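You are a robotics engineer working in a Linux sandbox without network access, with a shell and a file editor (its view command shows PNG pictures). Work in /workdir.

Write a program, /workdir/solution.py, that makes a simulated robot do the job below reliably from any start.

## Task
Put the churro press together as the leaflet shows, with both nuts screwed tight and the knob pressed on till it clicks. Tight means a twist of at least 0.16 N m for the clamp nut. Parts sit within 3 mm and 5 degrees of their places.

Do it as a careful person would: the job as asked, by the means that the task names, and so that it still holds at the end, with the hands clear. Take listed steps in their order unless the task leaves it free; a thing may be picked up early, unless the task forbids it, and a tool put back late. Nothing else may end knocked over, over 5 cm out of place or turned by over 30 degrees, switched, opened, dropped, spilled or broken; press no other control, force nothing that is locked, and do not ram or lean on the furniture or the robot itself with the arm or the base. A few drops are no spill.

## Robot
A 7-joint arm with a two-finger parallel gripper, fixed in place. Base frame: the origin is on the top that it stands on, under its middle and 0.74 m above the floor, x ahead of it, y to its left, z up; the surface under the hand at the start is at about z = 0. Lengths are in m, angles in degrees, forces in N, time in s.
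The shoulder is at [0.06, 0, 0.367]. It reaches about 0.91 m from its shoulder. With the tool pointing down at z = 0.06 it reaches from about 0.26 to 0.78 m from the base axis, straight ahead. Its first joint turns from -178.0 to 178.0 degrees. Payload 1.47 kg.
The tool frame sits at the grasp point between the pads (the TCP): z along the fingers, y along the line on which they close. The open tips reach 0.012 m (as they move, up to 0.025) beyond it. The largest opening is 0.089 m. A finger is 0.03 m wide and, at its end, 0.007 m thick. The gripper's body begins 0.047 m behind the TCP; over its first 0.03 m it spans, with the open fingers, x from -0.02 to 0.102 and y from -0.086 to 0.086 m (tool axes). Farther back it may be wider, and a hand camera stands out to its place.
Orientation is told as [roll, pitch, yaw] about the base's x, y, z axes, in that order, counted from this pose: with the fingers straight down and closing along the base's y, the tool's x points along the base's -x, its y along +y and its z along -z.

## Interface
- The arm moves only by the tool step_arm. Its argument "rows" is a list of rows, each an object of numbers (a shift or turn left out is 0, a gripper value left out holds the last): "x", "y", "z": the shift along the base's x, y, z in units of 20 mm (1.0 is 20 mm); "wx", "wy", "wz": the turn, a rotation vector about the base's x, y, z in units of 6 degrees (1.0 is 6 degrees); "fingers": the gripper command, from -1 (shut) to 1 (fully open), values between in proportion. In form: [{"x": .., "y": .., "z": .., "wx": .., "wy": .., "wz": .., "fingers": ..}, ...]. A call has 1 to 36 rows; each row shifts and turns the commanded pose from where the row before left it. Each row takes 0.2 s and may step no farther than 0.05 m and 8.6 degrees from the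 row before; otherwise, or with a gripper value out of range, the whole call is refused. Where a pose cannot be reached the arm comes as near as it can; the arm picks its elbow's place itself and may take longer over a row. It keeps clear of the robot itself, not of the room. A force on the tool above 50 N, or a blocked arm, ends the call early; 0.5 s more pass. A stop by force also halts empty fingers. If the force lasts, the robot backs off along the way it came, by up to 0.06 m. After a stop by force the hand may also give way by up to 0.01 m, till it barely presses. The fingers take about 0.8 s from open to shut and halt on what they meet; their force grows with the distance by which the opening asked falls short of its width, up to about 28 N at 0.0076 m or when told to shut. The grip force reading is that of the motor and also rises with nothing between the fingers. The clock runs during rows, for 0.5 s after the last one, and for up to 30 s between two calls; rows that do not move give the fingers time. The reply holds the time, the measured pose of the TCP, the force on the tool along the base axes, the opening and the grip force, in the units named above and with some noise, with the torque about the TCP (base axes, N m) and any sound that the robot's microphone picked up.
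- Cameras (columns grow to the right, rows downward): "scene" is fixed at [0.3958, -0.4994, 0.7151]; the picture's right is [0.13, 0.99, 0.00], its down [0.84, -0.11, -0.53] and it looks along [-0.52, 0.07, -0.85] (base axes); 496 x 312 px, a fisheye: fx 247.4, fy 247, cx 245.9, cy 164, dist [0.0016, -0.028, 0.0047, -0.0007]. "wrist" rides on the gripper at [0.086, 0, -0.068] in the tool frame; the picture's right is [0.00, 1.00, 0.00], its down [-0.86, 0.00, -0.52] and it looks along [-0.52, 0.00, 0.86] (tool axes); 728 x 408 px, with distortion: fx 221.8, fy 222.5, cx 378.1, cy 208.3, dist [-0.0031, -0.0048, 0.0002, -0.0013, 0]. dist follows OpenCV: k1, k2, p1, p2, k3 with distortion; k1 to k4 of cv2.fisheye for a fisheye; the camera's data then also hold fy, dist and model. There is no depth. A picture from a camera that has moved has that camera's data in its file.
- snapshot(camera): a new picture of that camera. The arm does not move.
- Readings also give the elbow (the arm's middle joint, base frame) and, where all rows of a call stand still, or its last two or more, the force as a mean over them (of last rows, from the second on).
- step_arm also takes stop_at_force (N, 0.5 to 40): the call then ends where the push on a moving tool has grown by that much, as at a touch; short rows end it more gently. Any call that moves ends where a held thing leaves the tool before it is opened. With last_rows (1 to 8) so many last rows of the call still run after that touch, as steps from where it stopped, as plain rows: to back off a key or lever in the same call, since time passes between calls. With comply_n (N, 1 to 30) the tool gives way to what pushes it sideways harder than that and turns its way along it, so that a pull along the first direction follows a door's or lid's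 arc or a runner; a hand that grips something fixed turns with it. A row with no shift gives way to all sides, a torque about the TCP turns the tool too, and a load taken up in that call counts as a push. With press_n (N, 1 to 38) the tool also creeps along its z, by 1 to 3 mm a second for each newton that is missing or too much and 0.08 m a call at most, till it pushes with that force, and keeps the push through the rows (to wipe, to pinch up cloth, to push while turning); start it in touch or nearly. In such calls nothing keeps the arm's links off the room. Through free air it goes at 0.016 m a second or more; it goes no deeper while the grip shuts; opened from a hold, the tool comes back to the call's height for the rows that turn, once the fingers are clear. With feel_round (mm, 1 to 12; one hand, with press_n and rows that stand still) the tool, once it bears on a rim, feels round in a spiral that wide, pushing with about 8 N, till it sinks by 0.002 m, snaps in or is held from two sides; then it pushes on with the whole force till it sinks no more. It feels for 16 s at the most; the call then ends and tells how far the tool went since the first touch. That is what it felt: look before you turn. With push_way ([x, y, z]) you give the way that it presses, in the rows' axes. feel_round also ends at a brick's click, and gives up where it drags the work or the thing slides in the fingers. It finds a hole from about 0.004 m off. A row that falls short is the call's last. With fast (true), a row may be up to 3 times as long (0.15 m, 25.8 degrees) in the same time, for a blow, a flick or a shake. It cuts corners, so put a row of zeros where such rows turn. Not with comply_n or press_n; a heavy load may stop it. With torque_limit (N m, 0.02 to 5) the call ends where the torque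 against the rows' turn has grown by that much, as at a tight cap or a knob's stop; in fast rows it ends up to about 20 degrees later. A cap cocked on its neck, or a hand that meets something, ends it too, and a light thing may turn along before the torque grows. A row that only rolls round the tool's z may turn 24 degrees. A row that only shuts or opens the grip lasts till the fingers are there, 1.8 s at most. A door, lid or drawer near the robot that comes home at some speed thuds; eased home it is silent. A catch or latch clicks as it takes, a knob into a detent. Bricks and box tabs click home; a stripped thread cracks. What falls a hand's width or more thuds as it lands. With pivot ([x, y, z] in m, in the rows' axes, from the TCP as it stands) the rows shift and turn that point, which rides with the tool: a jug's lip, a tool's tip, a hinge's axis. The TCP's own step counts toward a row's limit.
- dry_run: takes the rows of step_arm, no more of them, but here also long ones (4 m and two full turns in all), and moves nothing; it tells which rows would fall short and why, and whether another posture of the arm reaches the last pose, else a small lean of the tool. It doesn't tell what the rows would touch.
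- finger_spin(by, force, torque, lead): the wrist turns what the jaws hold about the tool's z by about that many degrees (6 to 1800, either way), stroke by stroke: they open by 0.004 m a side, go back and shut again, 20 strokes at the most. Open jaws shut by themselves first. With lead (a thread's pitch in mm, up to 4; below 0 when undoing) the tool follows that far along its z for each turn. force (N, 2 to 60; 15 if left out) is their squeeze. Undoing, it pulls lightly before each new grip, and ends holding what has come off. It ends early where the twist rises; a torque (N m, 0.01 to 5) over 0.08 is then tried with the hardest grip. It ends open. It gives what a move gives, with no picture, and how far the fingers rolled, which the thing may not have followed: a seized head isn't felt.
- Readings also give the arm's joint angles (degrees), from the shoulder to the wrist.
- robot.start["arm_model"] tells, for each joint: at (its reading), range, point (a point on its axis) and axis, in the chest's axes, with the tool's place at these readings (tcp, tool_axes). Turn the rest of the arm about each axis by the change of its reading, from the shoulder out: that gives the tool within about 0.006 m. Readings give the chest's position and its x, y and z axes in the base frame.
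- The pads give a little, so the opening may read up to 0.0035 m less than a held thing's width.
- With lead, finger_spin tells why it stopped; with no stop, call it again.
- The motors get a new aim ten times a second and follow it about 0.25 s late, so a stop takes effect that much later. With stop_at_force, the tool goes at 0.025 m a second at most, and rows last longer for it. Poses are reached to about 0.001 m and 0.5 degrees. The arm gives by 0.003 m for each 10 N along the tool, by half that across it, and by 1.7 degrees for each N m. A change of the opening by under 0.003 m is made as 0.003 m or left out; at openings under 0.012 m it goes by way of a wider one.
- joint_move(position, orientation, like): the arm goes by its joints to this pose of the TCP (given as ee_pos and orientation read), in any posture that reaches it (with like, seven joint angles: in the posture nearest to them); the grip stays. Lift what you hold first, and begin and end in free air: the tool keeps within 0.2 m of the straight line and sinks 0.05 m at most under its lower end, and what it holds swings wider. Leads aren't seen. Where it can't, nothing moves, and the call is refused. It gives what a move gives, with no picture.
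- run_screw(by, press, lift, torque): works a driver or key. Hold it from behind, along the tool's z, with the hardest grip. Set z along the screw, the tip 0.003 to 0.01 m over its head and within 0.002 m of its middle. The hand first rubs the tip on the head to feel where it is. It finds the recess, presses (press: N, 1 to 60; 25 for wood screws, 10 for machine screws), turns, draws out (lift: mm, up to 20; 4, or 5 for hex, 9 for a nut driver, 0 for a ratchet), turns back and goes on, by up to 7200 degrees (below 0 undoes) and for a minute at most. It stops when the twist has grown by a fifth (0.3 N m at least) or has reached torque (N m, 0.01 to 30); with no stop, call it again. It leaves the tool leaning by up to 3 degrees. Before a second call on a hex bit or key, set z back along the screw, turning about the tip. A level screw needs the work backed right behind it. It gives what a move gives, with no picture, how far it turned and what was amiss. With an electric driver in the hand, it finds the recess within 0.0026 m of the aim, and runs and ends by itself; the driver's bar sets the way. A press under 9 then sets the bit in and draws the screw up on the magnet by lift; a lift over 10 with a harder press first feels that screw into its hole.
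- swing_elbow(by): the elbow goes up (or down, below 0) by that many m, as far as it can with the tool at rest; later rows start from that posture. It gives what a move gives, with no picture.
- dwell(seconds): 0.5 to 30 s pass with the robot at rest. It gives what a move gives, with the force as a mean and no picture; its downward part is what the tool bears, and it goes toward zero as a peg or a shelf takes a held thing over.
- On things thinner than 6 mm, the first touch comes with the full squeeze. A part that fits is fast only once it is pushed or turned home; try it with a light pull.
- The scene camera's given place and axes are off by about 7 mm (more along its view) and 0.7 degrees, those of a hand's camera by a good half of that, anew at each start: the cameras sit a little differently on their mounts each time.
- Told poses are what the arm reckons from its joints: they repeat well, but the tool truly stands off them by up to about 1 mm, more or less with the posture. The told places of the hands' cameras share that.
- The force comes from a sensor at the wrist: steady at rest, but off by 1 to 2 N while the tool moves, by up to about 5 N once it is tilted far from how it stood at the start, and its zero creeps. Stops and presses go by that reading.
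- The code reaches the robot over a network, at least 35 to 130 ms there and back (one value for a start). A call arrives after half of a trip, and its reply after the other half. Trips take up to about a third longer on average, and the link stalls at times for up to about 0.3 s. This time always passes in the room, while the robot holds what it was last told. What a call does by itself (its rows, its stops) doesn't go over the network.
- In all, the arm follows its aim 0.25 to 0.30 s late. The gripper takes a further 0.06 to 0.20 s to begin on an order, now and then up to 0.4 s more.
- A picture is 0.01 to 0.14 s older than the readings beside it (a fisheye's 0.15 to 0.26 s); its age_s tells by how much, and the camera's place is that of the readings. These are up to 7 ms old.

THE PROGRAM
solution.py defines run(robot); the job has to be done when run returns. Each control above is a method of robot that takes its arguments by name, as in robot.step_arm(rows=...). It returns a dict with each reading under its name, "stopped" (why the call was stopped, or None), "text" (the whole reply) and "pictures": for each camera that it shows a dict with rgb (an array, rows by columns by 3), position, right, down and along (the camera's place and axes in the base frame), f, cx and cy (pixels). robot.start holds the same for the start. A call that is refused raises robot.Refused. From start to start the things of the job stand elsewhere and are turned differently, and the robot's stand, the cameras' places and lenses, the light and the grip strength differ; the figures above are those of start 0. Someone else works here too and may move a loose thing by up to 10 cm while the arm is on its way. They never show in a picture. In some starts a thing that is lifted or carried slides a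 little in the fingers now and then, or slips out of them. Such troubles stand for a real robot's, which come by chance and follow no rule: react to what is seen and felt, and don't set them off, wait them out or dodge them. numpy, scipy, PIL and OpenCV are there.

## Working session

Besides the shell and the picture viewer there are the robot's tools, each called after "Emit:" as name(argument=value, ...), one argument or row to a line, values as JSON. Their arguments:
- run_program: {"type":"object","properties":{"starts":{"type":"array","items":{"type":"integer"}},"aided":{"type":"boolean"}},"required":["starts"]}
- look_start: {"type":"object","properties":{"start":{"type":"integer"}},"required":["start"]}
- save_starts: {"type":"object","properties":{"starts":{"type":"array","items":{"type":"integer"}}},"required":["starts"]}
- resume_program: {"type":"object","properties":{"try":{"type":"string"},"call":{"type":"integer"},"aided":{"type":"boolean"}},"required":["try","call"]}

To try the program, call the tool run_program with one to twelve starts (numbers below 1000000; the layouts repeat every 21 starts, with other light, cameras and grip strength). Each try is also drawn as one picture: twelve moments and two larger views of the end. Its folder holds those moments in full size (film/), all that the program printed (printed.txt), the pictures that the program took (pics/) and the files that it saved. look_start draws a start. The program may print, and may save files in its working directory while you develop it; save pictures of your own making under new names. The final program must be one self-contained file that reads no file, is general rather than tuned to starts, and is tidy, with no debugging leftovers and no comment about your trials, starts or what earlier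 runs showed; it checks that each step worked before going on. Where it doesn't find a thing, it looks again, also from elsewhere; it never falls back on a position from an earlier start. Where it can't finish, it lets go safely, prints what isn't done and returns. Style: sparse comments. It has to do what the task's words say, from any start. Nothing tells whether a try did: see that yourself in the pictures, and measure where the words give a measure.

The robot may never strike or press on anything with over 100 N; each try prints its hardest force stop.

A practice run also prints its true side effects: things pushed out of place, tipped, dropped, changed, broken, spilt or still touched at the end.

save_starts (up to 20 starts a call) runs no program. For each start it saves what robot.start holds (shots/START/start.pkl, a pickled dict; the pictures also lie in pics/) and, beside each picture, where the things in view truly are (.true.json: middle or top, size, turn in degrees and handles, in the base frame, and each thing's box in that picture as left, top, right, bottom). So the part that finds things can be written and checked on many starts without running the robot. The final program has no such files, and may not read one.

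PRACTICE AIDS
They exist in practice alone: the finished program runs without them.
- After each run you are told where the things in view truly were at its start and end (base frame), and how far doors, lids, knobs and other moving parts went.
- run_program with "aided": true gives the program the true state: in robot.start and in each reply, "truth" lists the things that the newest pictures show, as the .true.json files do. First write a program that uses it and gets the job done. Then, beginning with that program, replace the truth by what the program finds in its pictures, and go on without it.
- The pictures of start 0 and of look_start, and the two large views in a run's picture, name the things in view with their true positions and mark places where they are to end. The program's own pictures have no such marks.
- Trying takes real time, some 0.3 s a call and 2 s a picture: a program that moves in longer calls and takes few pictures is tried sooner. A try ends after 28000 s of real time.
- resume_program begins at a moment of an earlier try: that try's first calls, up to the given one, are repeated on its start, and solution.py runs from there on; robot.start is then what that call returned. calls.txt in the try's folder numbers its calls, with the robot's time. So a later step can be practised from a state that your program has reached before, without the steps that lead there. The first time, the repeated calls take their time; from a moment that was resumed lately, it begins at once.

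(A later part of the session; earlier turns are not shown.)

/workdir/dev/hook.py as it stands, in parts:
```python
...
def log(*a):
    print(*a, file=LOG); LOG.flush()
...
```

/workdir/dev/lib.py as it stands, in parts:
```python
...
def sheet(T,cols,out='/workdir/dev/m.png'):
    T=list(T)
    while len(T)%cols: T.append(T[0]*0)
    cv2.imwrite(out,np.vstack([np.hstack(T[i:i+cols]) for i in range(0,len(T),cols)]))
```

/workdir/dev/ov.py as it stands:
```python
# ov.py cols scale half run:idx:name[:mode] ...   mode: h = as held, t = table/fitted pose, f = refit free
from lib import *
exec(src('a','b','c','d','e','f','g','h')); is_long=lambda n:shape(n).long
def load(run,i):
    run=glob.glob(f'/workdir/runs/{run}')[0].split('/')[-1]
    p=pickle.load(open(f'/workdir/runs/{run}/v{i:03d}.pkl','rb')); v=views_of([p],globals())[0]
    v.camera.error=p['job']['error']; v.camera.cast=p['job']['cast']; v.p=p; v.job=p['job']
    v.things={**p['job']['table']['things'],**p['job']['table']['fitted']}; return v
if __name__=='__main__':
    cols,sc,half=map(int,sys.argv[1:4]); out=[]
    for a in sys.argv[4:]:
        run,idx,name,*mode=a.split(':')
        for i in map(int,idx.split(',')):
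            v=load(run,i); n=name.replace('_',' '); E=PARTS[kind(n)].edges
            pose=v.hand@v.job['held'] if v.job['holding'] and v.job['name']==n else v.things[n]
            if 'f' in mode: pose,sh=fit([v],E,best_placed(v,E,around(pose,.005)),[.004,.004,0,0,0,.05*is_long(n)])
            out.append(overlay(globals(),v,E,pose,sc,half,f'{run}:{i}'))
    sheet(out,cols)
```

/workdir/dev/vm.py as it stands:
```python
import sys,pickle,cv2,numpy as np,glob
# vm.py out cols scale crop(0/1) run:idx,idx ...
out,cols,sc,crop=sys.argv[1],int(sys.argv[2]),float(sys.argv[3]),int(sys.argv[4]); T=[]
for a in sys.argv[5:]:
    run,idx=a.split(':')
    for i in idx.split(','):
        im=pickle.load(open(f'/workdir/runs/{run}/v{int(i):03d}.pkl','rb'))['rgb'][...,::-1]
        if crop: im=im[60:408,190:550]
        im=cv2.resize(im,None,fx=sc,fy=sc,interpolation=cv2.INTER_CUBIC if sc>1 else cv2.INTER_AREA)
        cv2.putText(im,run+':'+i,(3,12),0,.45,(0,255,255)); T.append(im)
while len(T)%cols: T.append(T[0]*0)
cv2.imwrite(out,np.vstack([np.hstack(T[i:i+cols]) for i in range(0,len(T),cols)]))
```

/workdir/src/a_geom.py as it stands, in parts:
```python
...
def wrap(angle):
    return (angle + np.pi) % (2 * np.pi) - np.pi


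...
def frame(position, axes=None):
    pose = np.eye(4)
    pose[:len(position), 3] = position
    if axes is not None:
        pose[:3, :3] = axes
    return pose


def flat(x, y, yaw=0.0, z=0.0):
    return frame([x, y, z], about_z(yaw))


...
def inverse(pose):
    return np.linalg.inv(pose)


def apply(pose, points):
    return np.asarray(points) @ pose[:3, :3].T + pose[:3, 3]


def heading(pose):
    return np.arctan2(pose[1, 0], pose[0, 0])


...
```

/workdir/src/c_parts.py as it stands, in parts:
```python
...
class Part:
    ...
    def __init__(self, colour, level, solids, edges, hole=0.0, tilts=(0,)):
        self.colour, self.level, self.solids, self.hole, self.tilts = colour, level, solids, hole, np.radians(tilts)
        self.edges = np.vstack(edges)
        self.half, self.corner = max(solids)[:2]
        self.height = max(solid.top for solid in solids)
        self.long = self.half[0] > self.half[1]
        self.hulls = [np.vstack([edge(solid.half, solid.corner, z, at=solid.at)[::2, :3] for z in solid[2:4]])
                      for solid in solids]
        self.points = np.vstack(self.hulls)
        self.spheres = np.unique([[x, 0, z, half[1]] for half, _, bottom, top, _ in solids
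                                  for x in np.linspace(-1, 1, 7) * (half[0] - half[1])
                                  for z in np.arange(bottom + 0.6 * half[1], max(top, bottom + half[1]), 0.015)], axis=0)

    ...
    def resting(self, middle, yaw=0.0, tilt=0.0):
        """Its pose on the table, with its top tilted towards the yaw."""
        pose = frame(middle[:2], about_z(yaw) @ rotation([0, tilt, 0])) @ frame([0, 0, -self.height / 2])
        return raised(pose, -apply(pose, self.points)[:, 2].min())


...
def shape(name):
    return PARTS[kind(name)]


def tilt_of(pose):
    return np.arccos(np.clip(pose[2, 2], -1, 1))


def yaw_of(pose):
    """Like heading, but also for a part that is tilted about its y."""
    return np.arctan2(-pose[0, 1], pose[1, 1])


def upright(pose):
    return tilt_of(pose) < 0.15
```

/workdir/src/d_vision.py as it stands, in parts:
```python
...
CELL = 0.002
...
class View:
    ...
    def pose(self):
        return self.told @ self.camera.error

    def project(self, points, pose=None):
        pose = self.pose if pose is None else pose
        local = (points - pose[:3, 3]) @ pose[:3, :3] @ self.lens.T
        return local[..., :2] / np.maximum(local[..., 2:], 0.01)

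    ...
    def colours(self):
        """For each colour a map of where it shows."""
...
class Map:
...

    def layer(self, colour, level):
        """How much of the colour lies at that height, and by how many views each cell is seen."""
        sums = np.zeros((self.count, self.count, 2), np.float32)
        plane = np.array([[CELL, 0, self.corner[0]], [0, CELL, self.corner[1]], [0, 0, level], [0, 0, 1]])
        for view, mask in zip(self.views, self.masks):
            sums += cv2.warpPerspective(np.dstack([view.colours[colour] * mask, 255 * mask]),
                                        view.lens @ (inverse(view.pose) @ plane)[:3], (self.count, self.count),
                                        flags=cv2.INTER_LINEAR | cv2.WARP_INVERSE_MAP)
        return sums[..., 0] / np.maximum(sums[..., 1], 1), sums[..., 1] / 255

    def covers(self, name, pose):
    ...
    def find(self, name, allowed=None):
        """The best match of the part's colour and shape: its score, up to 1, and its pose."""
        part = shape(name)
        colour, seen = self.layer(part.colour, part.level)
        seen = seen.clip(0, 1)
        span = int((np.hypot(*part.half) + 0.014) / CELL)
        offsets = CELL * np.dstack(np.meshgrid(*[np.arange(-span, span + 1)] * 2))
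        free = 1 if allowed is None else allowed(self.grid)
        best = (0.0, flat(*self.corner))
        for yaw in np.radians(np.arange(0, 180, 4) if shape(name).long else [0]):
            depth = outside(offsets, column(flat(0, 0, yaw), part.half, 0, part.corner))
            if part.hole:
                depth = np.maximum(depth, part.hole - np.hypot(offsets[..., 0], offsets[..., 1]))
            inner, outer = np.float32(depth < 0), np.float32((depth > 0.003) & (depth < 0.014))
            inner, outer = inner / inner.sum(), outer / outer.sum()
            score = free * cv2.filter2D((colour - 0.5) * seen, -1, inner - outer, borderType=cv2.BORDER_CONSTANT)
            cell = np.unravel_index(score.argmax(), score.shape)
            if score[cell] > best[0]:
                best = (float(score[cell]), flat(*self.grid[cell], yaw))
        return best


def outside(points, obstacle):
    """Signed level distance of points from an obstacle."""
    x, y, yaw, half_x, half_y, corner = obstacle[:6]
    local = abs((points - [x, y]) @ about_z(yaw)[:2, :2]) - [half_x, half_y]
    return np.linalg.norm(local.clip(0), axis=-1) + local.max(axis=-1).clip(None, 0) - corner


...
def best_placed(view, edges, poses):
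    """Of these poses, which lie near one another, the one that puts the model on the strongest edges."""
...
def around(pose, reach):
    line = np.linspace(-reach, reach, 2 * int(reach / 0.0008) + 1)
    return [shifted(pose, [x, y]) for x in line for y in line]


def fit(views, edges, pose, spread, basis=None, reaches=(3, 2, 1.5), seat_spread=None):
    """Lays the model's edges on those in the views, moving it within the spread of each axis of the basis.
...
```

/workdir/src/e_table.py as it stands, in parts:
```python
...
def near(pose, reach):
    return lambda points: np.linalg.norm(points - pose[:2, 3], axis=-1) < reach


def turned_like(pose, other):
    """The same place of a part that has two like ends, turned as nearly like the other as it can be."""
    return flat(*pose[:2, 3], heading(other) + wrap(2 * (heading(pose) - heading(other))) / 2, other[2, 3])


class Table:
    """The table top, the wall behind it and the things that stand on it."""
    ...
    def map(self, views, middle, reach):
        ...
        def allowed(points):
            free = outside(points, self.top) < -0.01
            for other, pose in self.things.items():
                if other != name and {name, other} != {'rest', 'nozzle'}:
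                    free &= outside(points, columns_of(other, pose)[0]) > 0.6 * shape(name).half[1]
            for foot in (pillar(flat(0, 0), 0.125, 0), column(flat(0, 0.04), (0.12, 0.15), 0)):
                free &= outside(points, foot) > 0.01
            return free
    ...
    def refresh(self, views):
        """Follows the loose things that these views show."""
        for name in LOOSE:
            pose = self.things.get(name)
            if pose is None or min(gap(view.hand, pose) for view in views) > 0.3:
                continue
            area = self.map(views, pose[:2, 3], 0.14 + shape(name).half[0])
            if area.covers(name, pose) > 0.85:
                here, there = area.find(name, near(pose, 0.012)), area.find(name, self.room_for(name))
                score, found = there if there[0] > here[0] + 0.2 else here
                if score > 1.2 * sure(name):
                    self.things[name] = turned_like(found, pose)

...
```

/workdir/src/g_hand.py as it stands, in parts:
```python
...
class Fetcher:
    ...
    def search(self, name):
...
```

```bash
cd /workdir; grep -E '^(>|<|!|FAILED)' runs/023_start26/log.txt | grep -vE '^> (locate|spot|close_on|hover)' | cut -c1-150 | head -90; ./L 023_start22 'close_on nozzle' 12 260
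```

```text
> get_bearings
> survey
< survey (v0 v1 v2 v3 v4 v5 v6)
< get_bearings None (<305.1 -159.9 0.0 h90.0 t0.0> <0.6 0.4 -3.8 h-0.1 t0.2>)
> take nozzle
< locate <450.4 -258.4 0.0 h-0.0 t0.0>
< hover_over (<450.4 -258.4 47.9 h150.0 t180.0> ((0 0) 5.76 0.05 0.025 0.012 True) True)
< close_on True <0.6 -0.1 48.0 h150.0 t179.7>
< take None
> set_down
! spot_for_held Failed there is no room to put the nozzle down
! set_down Failed there is no room to put the nozzle down
FAILED there is no room to put the nozzle down
> take holder
< locate None
< hover_over None
> search holder
> survey 14
< survey (v16 v17 v18 v19 v20 v21 v22)
> survey -14
< survey (v23 v24 v25 v26 v27 v28 v29)
> survey 0
< survey (v30 v31 v32 v33 v34 v35 v36)
! search Failed the holder is not to be seen
! hover_over Failed the holder is not to be seen
! take Failed the holder is not to be seen
FAILED the holder is not to be seen
> take knob
< locate <415.3 -34.2 0.0 h-0.0 t0.0>
< hover_over (<415.3 -34.2 37.1 h150.0 t180.0> ((0 0) 5.76 0.048 0.014 0.012 True) True)
< close_on True <0.0 0.1 37.2 h150.0 t179.7>
< take None
> set_down
! spot_for_held Failed there is no room to put the knob down
! set_down Failed there is no room to put the knob down
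FAILED there is no room to put the knob down
> take barrel
< locate <219.9 -340.2 0.0 h-0.0 t0.0>
< hover_over (<219.9 -340.2 105.7 h120.0 t180.0> ((0 0) 5.236 0.051 0.083 0.012 True) True)
< close_on True <0.2 -0.6 105.4 h120.0 t179.7>
< take None
> set_down
< spot_for_held <391.6 -420.9 59.8 h150.0 t110.0>
< set_down None
> take plunger
< locate <519.9 -370.7 0.0 h-0.0 t0.0>
< hover_over (<519.9 -370.7 150.9 h135.0 t180.0> ((0 0) 5.498 0.009 0.126 0.012 True) True)
< close_on True <1.2 0.8 151.4 h135.0 t179.9>
< take None
> set_down
< spot_for_held <427.2 -338.5 70.8 h-145.0 t110.0>
< set_down None
> take collar
< locate <325.8 -507.0 0.0 h-0.0 t0.0>
< hover_over (<325.8 -507.0 26.8 h120.0 t180.0> ((0 0) 5.236 0.028 0.002 0.012 True) True)
< close_on True <-0.1 -0.1 27.2 h120.1 t180.0>
< take None
> set_down
! spot_for_held Failed there is no room to put the collar down
! set_down Failed there is no room to put the collar down
FAILED there is no room to put the collar down
> take first nut
< locate None
< hover_over None
> search first nut
> survey 14
< survey (v58 v59 v60 v61 v62 v63 v64)
> survey -14
< survey (v65 v66 v67 v68 v69 v70 v71)
> survey 0
< survey (v72 v73 v74 v75 v76 v77 v78)
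! search Failed the first nut is not to be seen
! hover_over Failed the first nut is not to be seen
! take Failed the first nut is not to be seen
FAILED the first nut is not to be seen
> survey 14
< survey (v79 v80 v81 v82 v83 v84 v85)
> close_on nozzle (<583.8 10.6 47.9 h-180.0 t180.0> True)
   #39 step_ 1 t 85.0 [0.5843, 0.0109, 0.0936] [0.0, 0.0, 179.9] F [-0.2, 0.0, -0.2] M [0.01, -0.04, 0.01] op 0.0619 0.0 
   #40 step_ 13 4 t 88.2 [0.5837, 0.0104, 0.0476] [0.0, 0.0, 179.9] F [-0.3, -0.6, 0.2] M [0.09, -0.04, 0.02] op 0.0619 0.1 
   #41 step_ 1 t 89.5 [0.5839, 0.0104, 0.0478] [-0.1, 0.0, 179.9] F [-0.3, -0.7, 0.3] M [0.12, -0.07, 0.01] op 0.048 26.4 
   #42 picture v012
  fit <583.9 10.2 0.4 h-0.0 t0.0> inhand <0.4 -0.0 47.6 h180.0 t179.8> 1.00
   #43 step_ 5 t 91.2 [0.584, 0.0107, 0.0924] [0.0, 0.1, 180.0] F [-0.6, -0.4, -0.4] M [0.06, -0.08, 0.01] op 0.0379 0.0 ['stop 5: the held thing left the tool']
! close_on Slipped it slipped out of the fingers
! take Slipped it slipped out of the fingers
FAILED it slipped out of the fingers
   #44 step_ 3 t 92.4 [0.5836, 0.0106, 0.1426] [0.0, 0.0, 180.0] F [-0.3, -1.0, 0.0] M [0.15, -0.04, 0.01] op 0.0379 0.1 
> take holder
```

```bash
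cd /workdir/dev; python3 vm.py m.png 3 1.3 1 023_start22:11,12,13,55,56,57
```

```text
(no output)
```

View /workdir/dev/m.png

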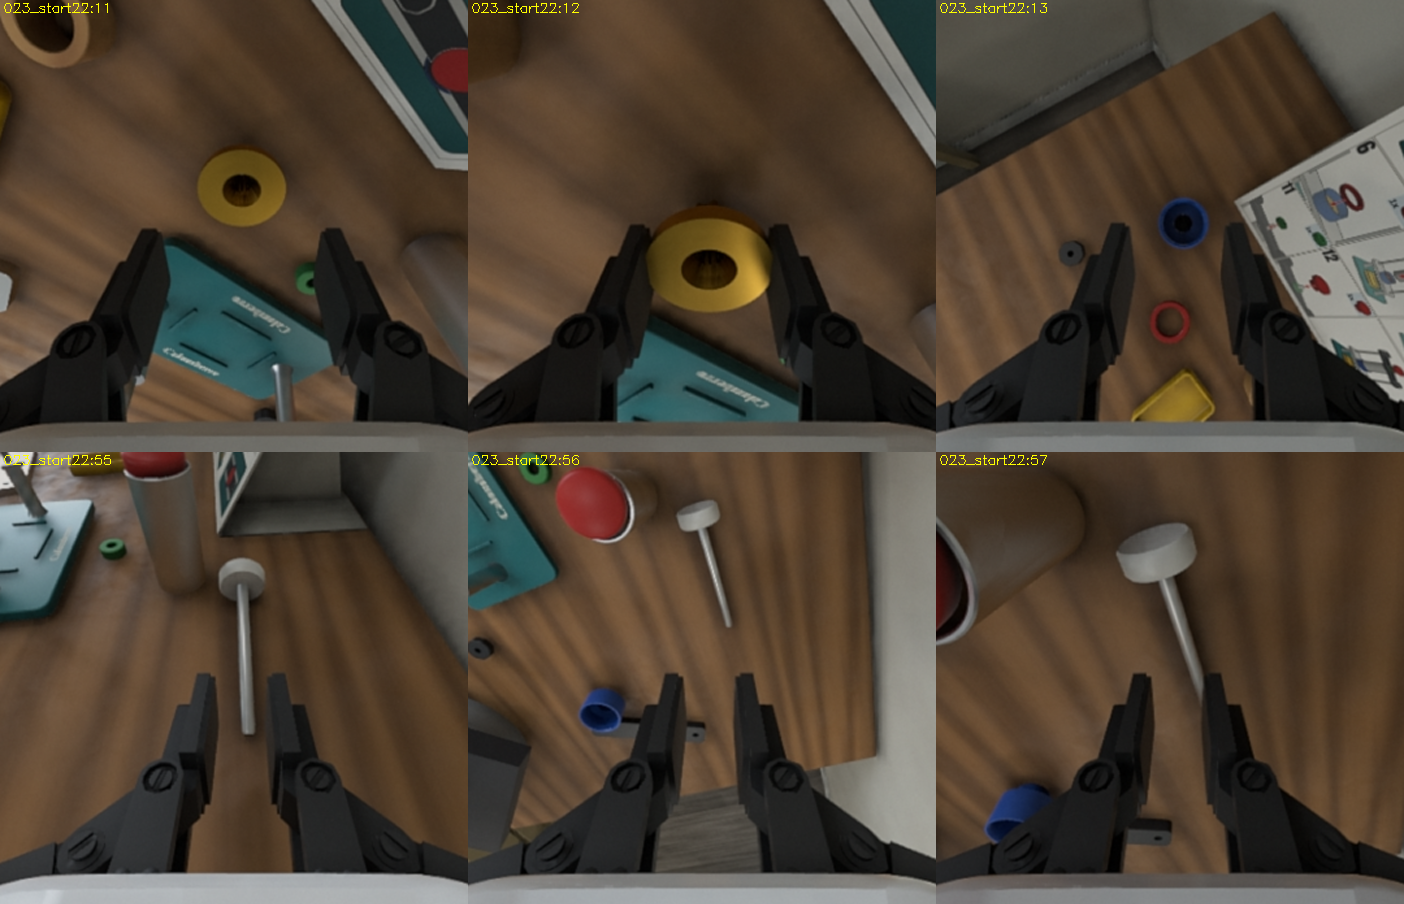

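```bash
cd /workdir/dev; grep -E 'picture|set_down|take ' ../runs/023_start26/log.txt | sed -n '38,75p' | tr '\n' ' ' | sed 's/   #[0-9]* picture//g'; python3 vm.py m.png 3 0.8 0 023_start26:43,44,45,49,50,51,58,59,60,65,66,67
```

```text
 v032  v033  v034  v035  v036 ! take Failed the holder is not to be seen > take knob  v037  v038  v039 < take None > set_down ! set_down Failed there is no room to put the knob down > take barrel  v040  v041  v042 < take None > set_down < set_down None  v043  v044  v045 > take plunger  v046  v047  v048 < take None > set_down < set_down None  v049  v050  v051 > take collar  v052  v053  v054 < take None 
```

View /workdir/dev/m.png

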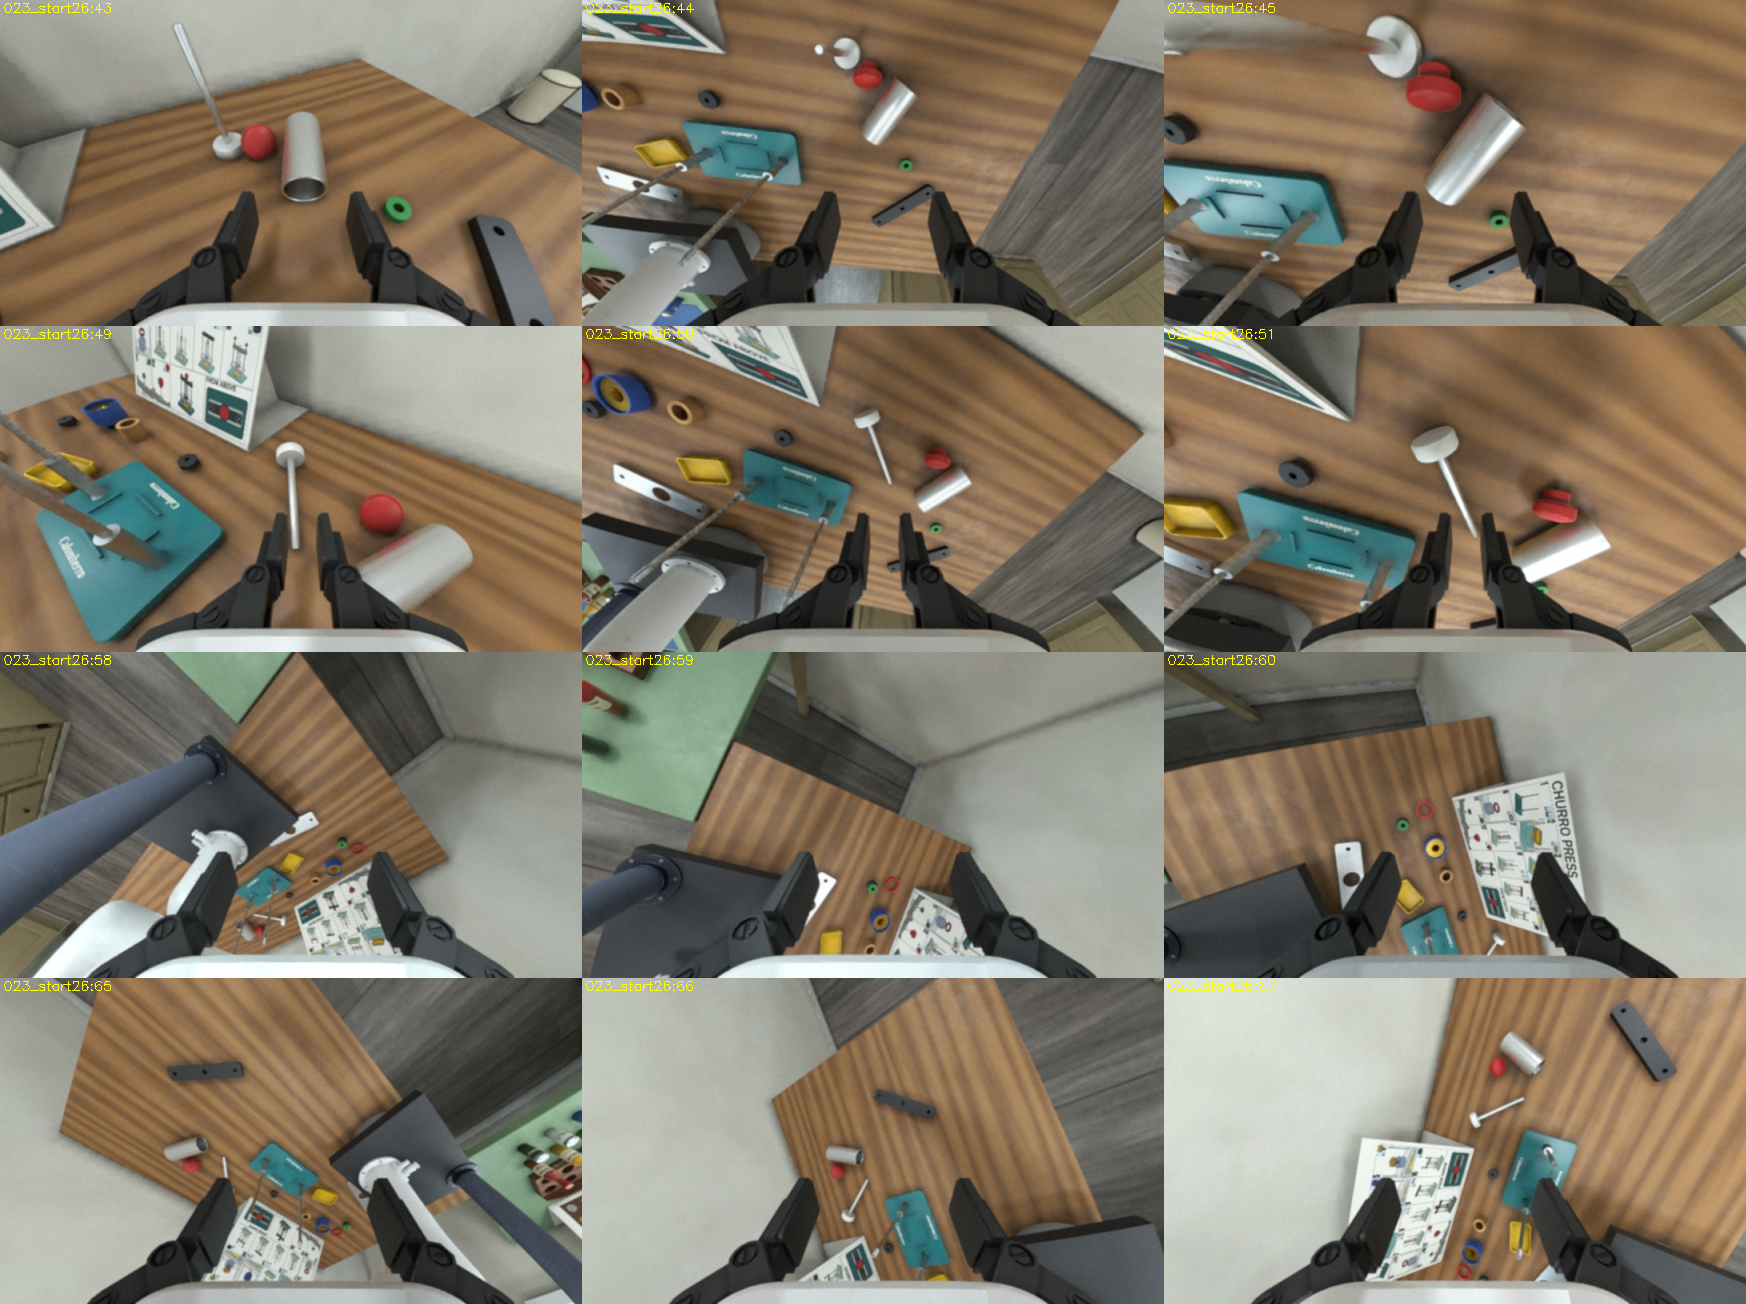

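```bash
cd /workdir; python3 - <<'E'
import re
def sub(f,a,b,c=1):
    s=open(f).read(); assert a in s,(f,a); open(f,'w').write(s.replace(a,b,c))
sub('src/d_vision.py','''    def layer(self, colour, level):
        """How much of the colour lies at that height, and by how many views each cell is seen."""
''','''    def layer(self, colour, level, only=None):
        """How much of the colour lies at that height, and by how many views each cell is seen."""
''')
sub('src/d_vision.py','''        for view, mask in zip(self.views, self.masks):
            sums += cv2.warpPerspective(np.dstack([view.colours[colour] * mask, 255 * mask]),
                                        view.lens @ (inverse(view.pose) @ plane)[:3], (self.count, self.count),
                                        flags=cv2.INTER_LINEAR | cv2.WARP_INVERSE_MAP)
''','''        for view, mask in zip(self.views, self.masks):
            if only in (None, view):
                sums += cv2.warpPerspective(np.dstack([view.colours[colour] * mask, 255 * mask]),
                                            view.lens @ (inverse(view.pose) @ plane)[:3], (self.count, self.count),
                                            flags=cv2.INTER_LINEAR | cv2.WARP_INVERSE_MAP)
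''')
sub('src/d_vision.py','''

def outside(points, obstacle):''','''
    def study(self, name, allowed):
        """The way of lying whose outline best matches the part's colour in each view: its score and pose."""
        part, middle, level = shape(name), self.corner + CELL * self.count / 2, 0.015
        layers = [(view.pose[:3, 3], *self.layer(part.flank, level, view)) for view in self.views]
        layers = [(eye, colour * seen, seen) for eye, colour, seen in layers if seen.mean() > 0.3]
        free, best = allowed(self.grid), (0.0, flat(*middle))
        for tilt in part.tilts:
            for yaw in np.radians(np.arange(0, 360, 8) if 0 < tilt < 3 else [0]):
                common, either = np.zeros((2, self.count, self.count))
                for eye, colour, seen in layers:
                    inner = shadow(part, part.resting(middle, yaw, tilt), eye, level)
                    rim = cv2.dilate(inner, np.ones((11, 11))) - inner
                    common += correlate(colour, inner)
                    either += correlate(0.8 * seen + 0.2, inner) + correlate(colour, rim)
                score = free * common / (either + 1)
                cell = np.unravel_index(score.argmax(), score.shape)
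                if score[cell] > best[0]:
                    best = (float(score[cell]), part.resting(self.grid[cell], yaw, tilt))
        return best


def correlate(image, kernel):
    return cv2.filter2D(image, -1, kernel, borderType=cv2.BORDER_CONSTANT)


def shadow(part, pose, eye, level):
    """The map cells round the part's middle that it covers at that height, seen from the eye."""
    hulls = [apply(pose, hull) - eye for hull in part.hulls]
    hulls = [(eye + hull * (level - eye[2]) / hull[:, 2:] - part.middle(pose))[:, :2] / CELL for hull in hulls]
    span = int(min(abs(np.vstack(hulls)).max(), 60)) + 6
    fine = np.zeros((8 * span + 4, 8 * span + 4), np.float32)
    for hull in hulls:
        cv2.fillConvexPoly(fine, cv2.convexHull(np.int32(4 * (hull + span) + 2)), 1.0)
    return cv2.resize(fine, None, fx=0.25, fy=0.25, interpolation=cv2.INTER_AREA)


def outside(points, obstacle):''')
sub('src/d_vision.py','''            score = free * cv2.filter2D((colour - 0.5) * seen, -1, inner - outer, borderType=cv2.BORDER_CONSTANT)''','''            score = free * correlate((colour - 0.5) * seen, inner - outer)''')
sub('src/c_parts.py','''        self.edges = np.vstack(edges)
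''','''        self.flank = 'grey' if colour in ('bright line', 'pale') else colour
        self.edges = np.vstack(edges)
''')
sub('src/e_table.py','''def turned_like(pose, other):
    """The same place of a part that has two like ends, turned as nearly like the other as it can be."""
    return flat(*pose[:2, 3], heading(other) + wrap(2 * (heading(pose) - heading(other))) / 2, other[2, 3])
''','''def turned_like(name, pose, other):
    """The same place of an upright part, turned as nearly like the other pose as its shape allows."""
    turn = wrap(2 * (yaw_of(pose) - yaw_of(other))) / 2 * shape(name).long
    return flat(*pose[:2, 3], yaw_of(other) + turn, other[2, 3] * upright(other))
''')
sub('src/e_table.py','turned_like(found, pose)','turned_like(name, found, pose)',5)
E
cat > dev/t16.py <<'E'
from ov import *
import time
def draw(v,name,pose,label,sc=2,half=85):
    part=shape(name); c=v.project(part.middle(pose)).round().astype(int)
    M=np.float32([[sc,0,sc*(half-c[0])+(sc-1)/2],[0,sc,sc*(half-c[1])+(sc-1)/2]])
    im=cv2.warpAffine(v.rgb[...,::-1].copy(),M,(2*half*sc,2*half*sc),flags=cv2.INTER_CUBIC)
    for h in part.hulls:
        cv2.polylines(im,[cv2.convexHull(np.int32(v.project(apply(pose,h))@M[:,:2].T+M[:,2]))],True,(255,0,255))
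    cv2.putText(im,label,(3,12),0,.45,(0,255,255)); return im
def table_of(v):
    T=Table(); T.__dict__.update(v.job['table']); return T
if __name__=='__main__':
  out=[]
  for run,idx,name,at in [('023_start26',(44,45),'barrel',None),('023_start26',(50,51),'plunger',None),('023_start26',(50,51),'knob','barrel'),('023_start22',(56,57),'plunger',None),('023_start26',(65,66,67,68),'plunger',None),('023_start26',(65,66,67,68),'barrel',None),('023_start26',(65,66,67,68),'knob','barrel'),
     ('023_start22',(10,11),'nozzle',None),('023_start22',(13,14),'holder',None),('023_start22',(21,22),'knob',None),('023_start22',(52,53),'plunger',None),('023_start22',(58,59),'collar',None),('023_start22',(61,62),'first nut',None),('023_start26',(40,41),'barrel',None)]:
    V=[load(run,i) for i in idx]; T=table_of(V[-1]); m=shape(at or name).middle(T.things[at or name]); t=time.time()
    area=T.map(V,m,0.08+shape(name).height); s,p=area.study(name,near(frame(m),0.08))
    print(run,idx,name,'%.2f'%s,shape(name).middle(p),np.degrees([yaw_of(p),tilt_of(p)]).round(),'%.1fs'%(time.time()-t))
    out.append(draw(V[-1] if len(V)<3 else V[2],name,p,name))
  sheet(out,5)
E
cd dev; python3 t16.py
```

```text
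023_start26 (44, 45) barrel 0.84 [ 0.4355 -0.4504  0.0255] [-32.  90.] 0.7s
023_start26 (50, 51) plunger 0.68 [ 0.4582 -0.2986  0.014 ] [-136.   97.] 0.8s
023_start26 (50, 51) knob 0.81 [ 0.4955 -0.4064  0.0192] [-176.   51.] 0.7s
023_start22 (56, 57) plunger 0.75 [ 0.4666 -0.2594  0.014 ] [-136.   97.] 0.8s
023_start26 (65, 66, 67, 68) plunger 0.61 [ 0.4585 -0.2989  0.014 ] [-136.   97.] 1.3s
023_start26 (65, 66, 67, 68) barrel 0.86 [ 0.4375 -0.4484  0.0255] [152.  90.] 1.0s
023_start26 (65, 66, 67, 68) knob 0.86 [ 0.4955 -0.4084  0.0192] [160.  51.] 1.0s
023_start22 (10, 11) nozzle 0.89 [0.584  0.012  0.0185] [-0.  0.] 0.7s
023_start22 (13, 14) holder 0.86 [0.8345 0.2365 0.022 ] [-0.  0.] 0.4s
023_start22 (21, 22) knob 0.93 [ 0.316 -0.182  0.017] [-0.  0.] 0.6s
023_start22 (52, 53) plunger 0.76 [ 0.4635 -0.2465  0.076 ] [-0.  0.] 0.8s
023_start22 (58, 59) collar 0.87 [ 0.48  -0.046  0.006] [-0.  0.] 0.3s
023_start22 (61, 62) first nut 0.82 [ 0.2245 -0.0155  0.0075] [-0.  0.] 0.3s
023_start26 (40, 41) barrel 0.16 [ 0.218 -0.338  0.055] [-0.  0.] 0.7s
```

View /workdir/dev/m.png

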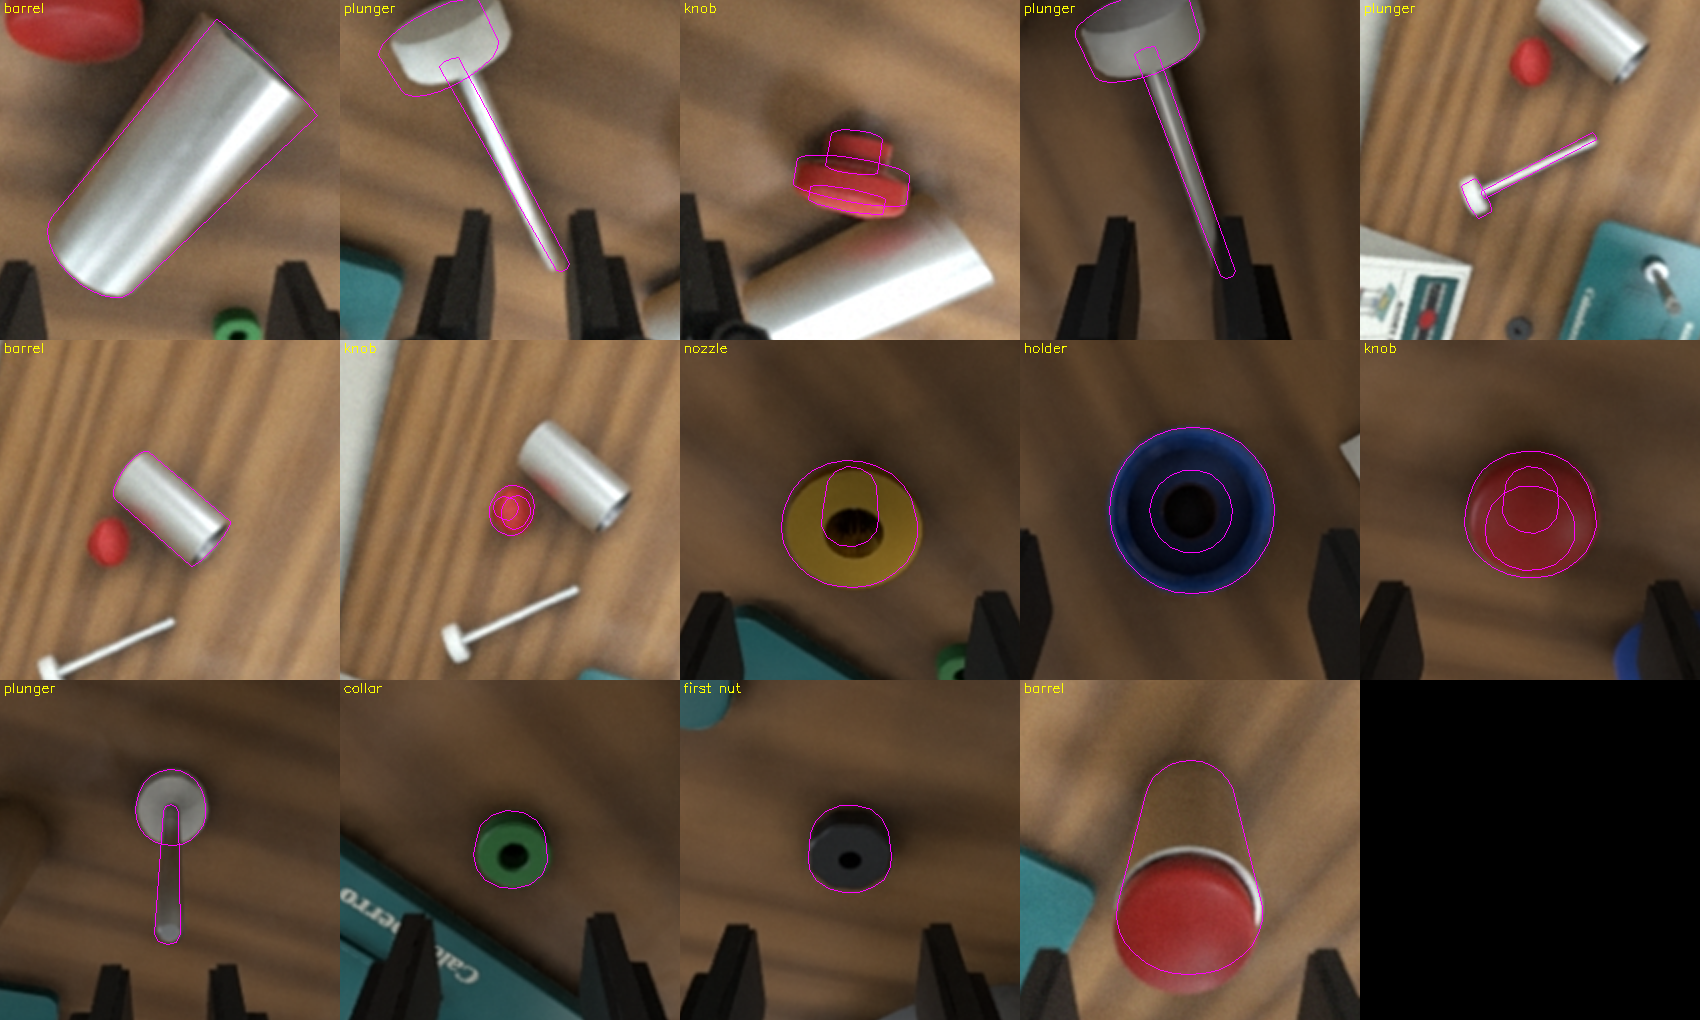

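```bash
cd /workdir; sed -i 's/np.arange(0, 360, 8) if 0 < tilt < 3/np.arange(0, 360, 5) if 0 < tilt < 3/' src/d_vision.py; grep -E 'locate|picture|close_on|take ' runs/022_start29/log.txt | sed -n '/take nozzle/,+22p' | cut -c1-110; cat > dev/t17.py <<'E'
from t16 import *
import re
R=[]
for d in sorted(glob.glob('/workdir/runs/'+sys.argv[1])):
    run=d.split('/')[-1]; last=[]; line=''
    for l in open(d+'/log.txt'):
        m=re.search(r'picture v(\d+)',l)
        if m: last.append(int(m[1]))
        m=re.match(r'> locate (?:\(v\d+ v\d+\)|v\d+|.*>) ([a-z ]+)$',l.strip())
        if m:
            name=m[1]
            V=[load(run,i) for i in last[-2:]]; T=table_of(V[-1])
            if len(shape(name).tilts)<2 or name not in T.things: continue
            p0=T.things[name]; mid=shape(name).middle(p0)
            s,p=T.map(V,mid,0.04+shape(name).height).study(name,near(frame(mid),0.03))
            v=V[-1];e=shape(name).edges; g=flat(*p0[:2,3],0,p0[2,3]); g=best_placed(v,e,around(g,.008)); g,sh=fit([v],e,g,[.005,.005,0,0,0,0],reaches=(4,3,2,1.5))
            line+=' | %s%s %.2f t%d e%.2f'%(name.split()[-1][:3],'' if upright(p) else '!!v%d'%last[-1],s,np.degrees(tilt_of(p)),sh)
    print(run,line)
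E
cd dev; python3 t17.py '022*'
```

```text
> take nozzle
   #125 picture v031
   #128 picture v032
> locate v32 nozzle
< locate <411.3 -258.9 0.0 h0.0 t0.0>
> close_on nozzle (<411.3 -258.9 47.9 h-30.0 t0.0> ((0 0) 5.76 0.05 0.025 0.012 True) True)
< close_on False <-3.6 0.8 46.2 h30.0 t0.2>
   #137 picture v033
   #141 picture v034
   #144 picture v035
> locate v35 nozzle
< locate <412.0 -350.0 0.0 h0.0 t0.0>
> close_on nozzle (<412.0 -350.0 47.9 h-45.0 t0.0> ((0 0) 5.498 0.05 0.025 0.012 True) True)
< close_on False <-3.6 0.8 46.2 h30.0 t0.2>
   #152 picture v036
   #155 picture v037
> locate v37 nozzle
< locate <412.1 -350.4 0.0 h0.0 t0.0>
> close_on nozzle (<412.1 -350.4 47.9 h-45.0 t0.0> ((0 0) 5.498 0.05 0.025 0.012 True) True)
< close_on False <-3.6 0.8 46.2 h30.0 t0.2>
! take Failed the nozzle could not be taken
022_start21  | hol 0.87 t0 e0.95 | noz 0.91 t0 e0.92 | bar 0.41 t0 e0.85 | plu 0.83 t0 e0.88 | plu 0.69 t0 e0.84 | nut 0.82 t0 e0.73 | nut 0.74 t0 e0.72 | nut 0.85 t0 e0.83 | col 0.88 t0 e0.93 | kno 0.93 t0 e1.00 | kno 0.93 t0 e0.98
022_start22 
022_start23 
022_start24 
022_start25  | hol 0.87 t0 e0.97 | noz 0.90 t0 e0.48 | bar 0.72 t0 e0.91 | plu 0.82 t0 e0.95 | plu 0.67 t0 e0.83 | nut 0.85 t0 e0.85 | nut 0.84 t0 e0.79 | nut 0.80 t0 e0.76 | nut 0.86 t0 e0.82 | col 0.89 t0 e0.96 | kno 0.93 t0 e1.00
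022_start26  | hol 0.87 t0 e0.96 | noz 0.94 t0 e0.95 | bar 0.31 t0 e0.93 | plu 0.73 t0 e0.81 | nut 0.86 t0 e0.83 | nut 0.80 t0 e0.75 | nut 0.82 t0 e0.79 | col 0.89 t0 e0.95 | kno 0.93 t0 e0.90 | kno 0.94 t0 e0.96
022_start27  | hol 0.89 t0 e0.95 | noz 0.68 t0 e0.90 | bar 0.38 t0 e0.83 | bar 0.25 t0 e0.81 | plu 0.69 t0 e0.71 | nut 0.81 t0 e0.78 | nut 0.84 t0 e0.77 | nut 0.85 t0 e0.80 | col 0.83 t0 e0.93 | kno 0.93 t0 e0.94
022_start28  | hol 0.90 t0 e0.96 | noz 0.91 t0 e0.96 | bar 0.39 t0 e0.77 | plu 0.72 t0 e0.85 | nut 0.80 t0 e0.65 | nut 0.85 t0 e0.83
022_start29  | hol 0.74 t0 e0.95 | noz 0.88 t0 e0.98 | noz!!v35 0.92 t180 e0.47 | noz!!v37 0.92 t180 e0.42
022_start31  | hol 0.82 t0 e0.96 | noz 0.89 t0 e0.98 | bar 0.49 t0 e0.98 | plu 0.70 t0 e0.81 | plu 0.67 t0 e0.89 | nut 0.83 t0 e0.79 | nut 0.82 t0 e0.81 | col 0.88 t0 e0.96 | kno 0.94 t0 e0.98
022_start32  | hol 0.81 t0 e0.95 | hol 0.83 t0 e0.97 | hol 0.84 t0 e0.96 | noz 0.89 t0 e0.98 | bar 0.47 t0 e0.93 | plu 0.79 t0 e0.83
022_start33  | hol 0.86 t0 e1.00 | hol 0.89 t0 e0.90 | noz 0.84 t0 e0.92 | bar 0.57 t0 e0.79 | plu 0.78 t0 e0.68 | nut 0.38 t0 e0.21 | nut 0.75 t0 e0.73 | nut 0.86 t0 e0.80
```

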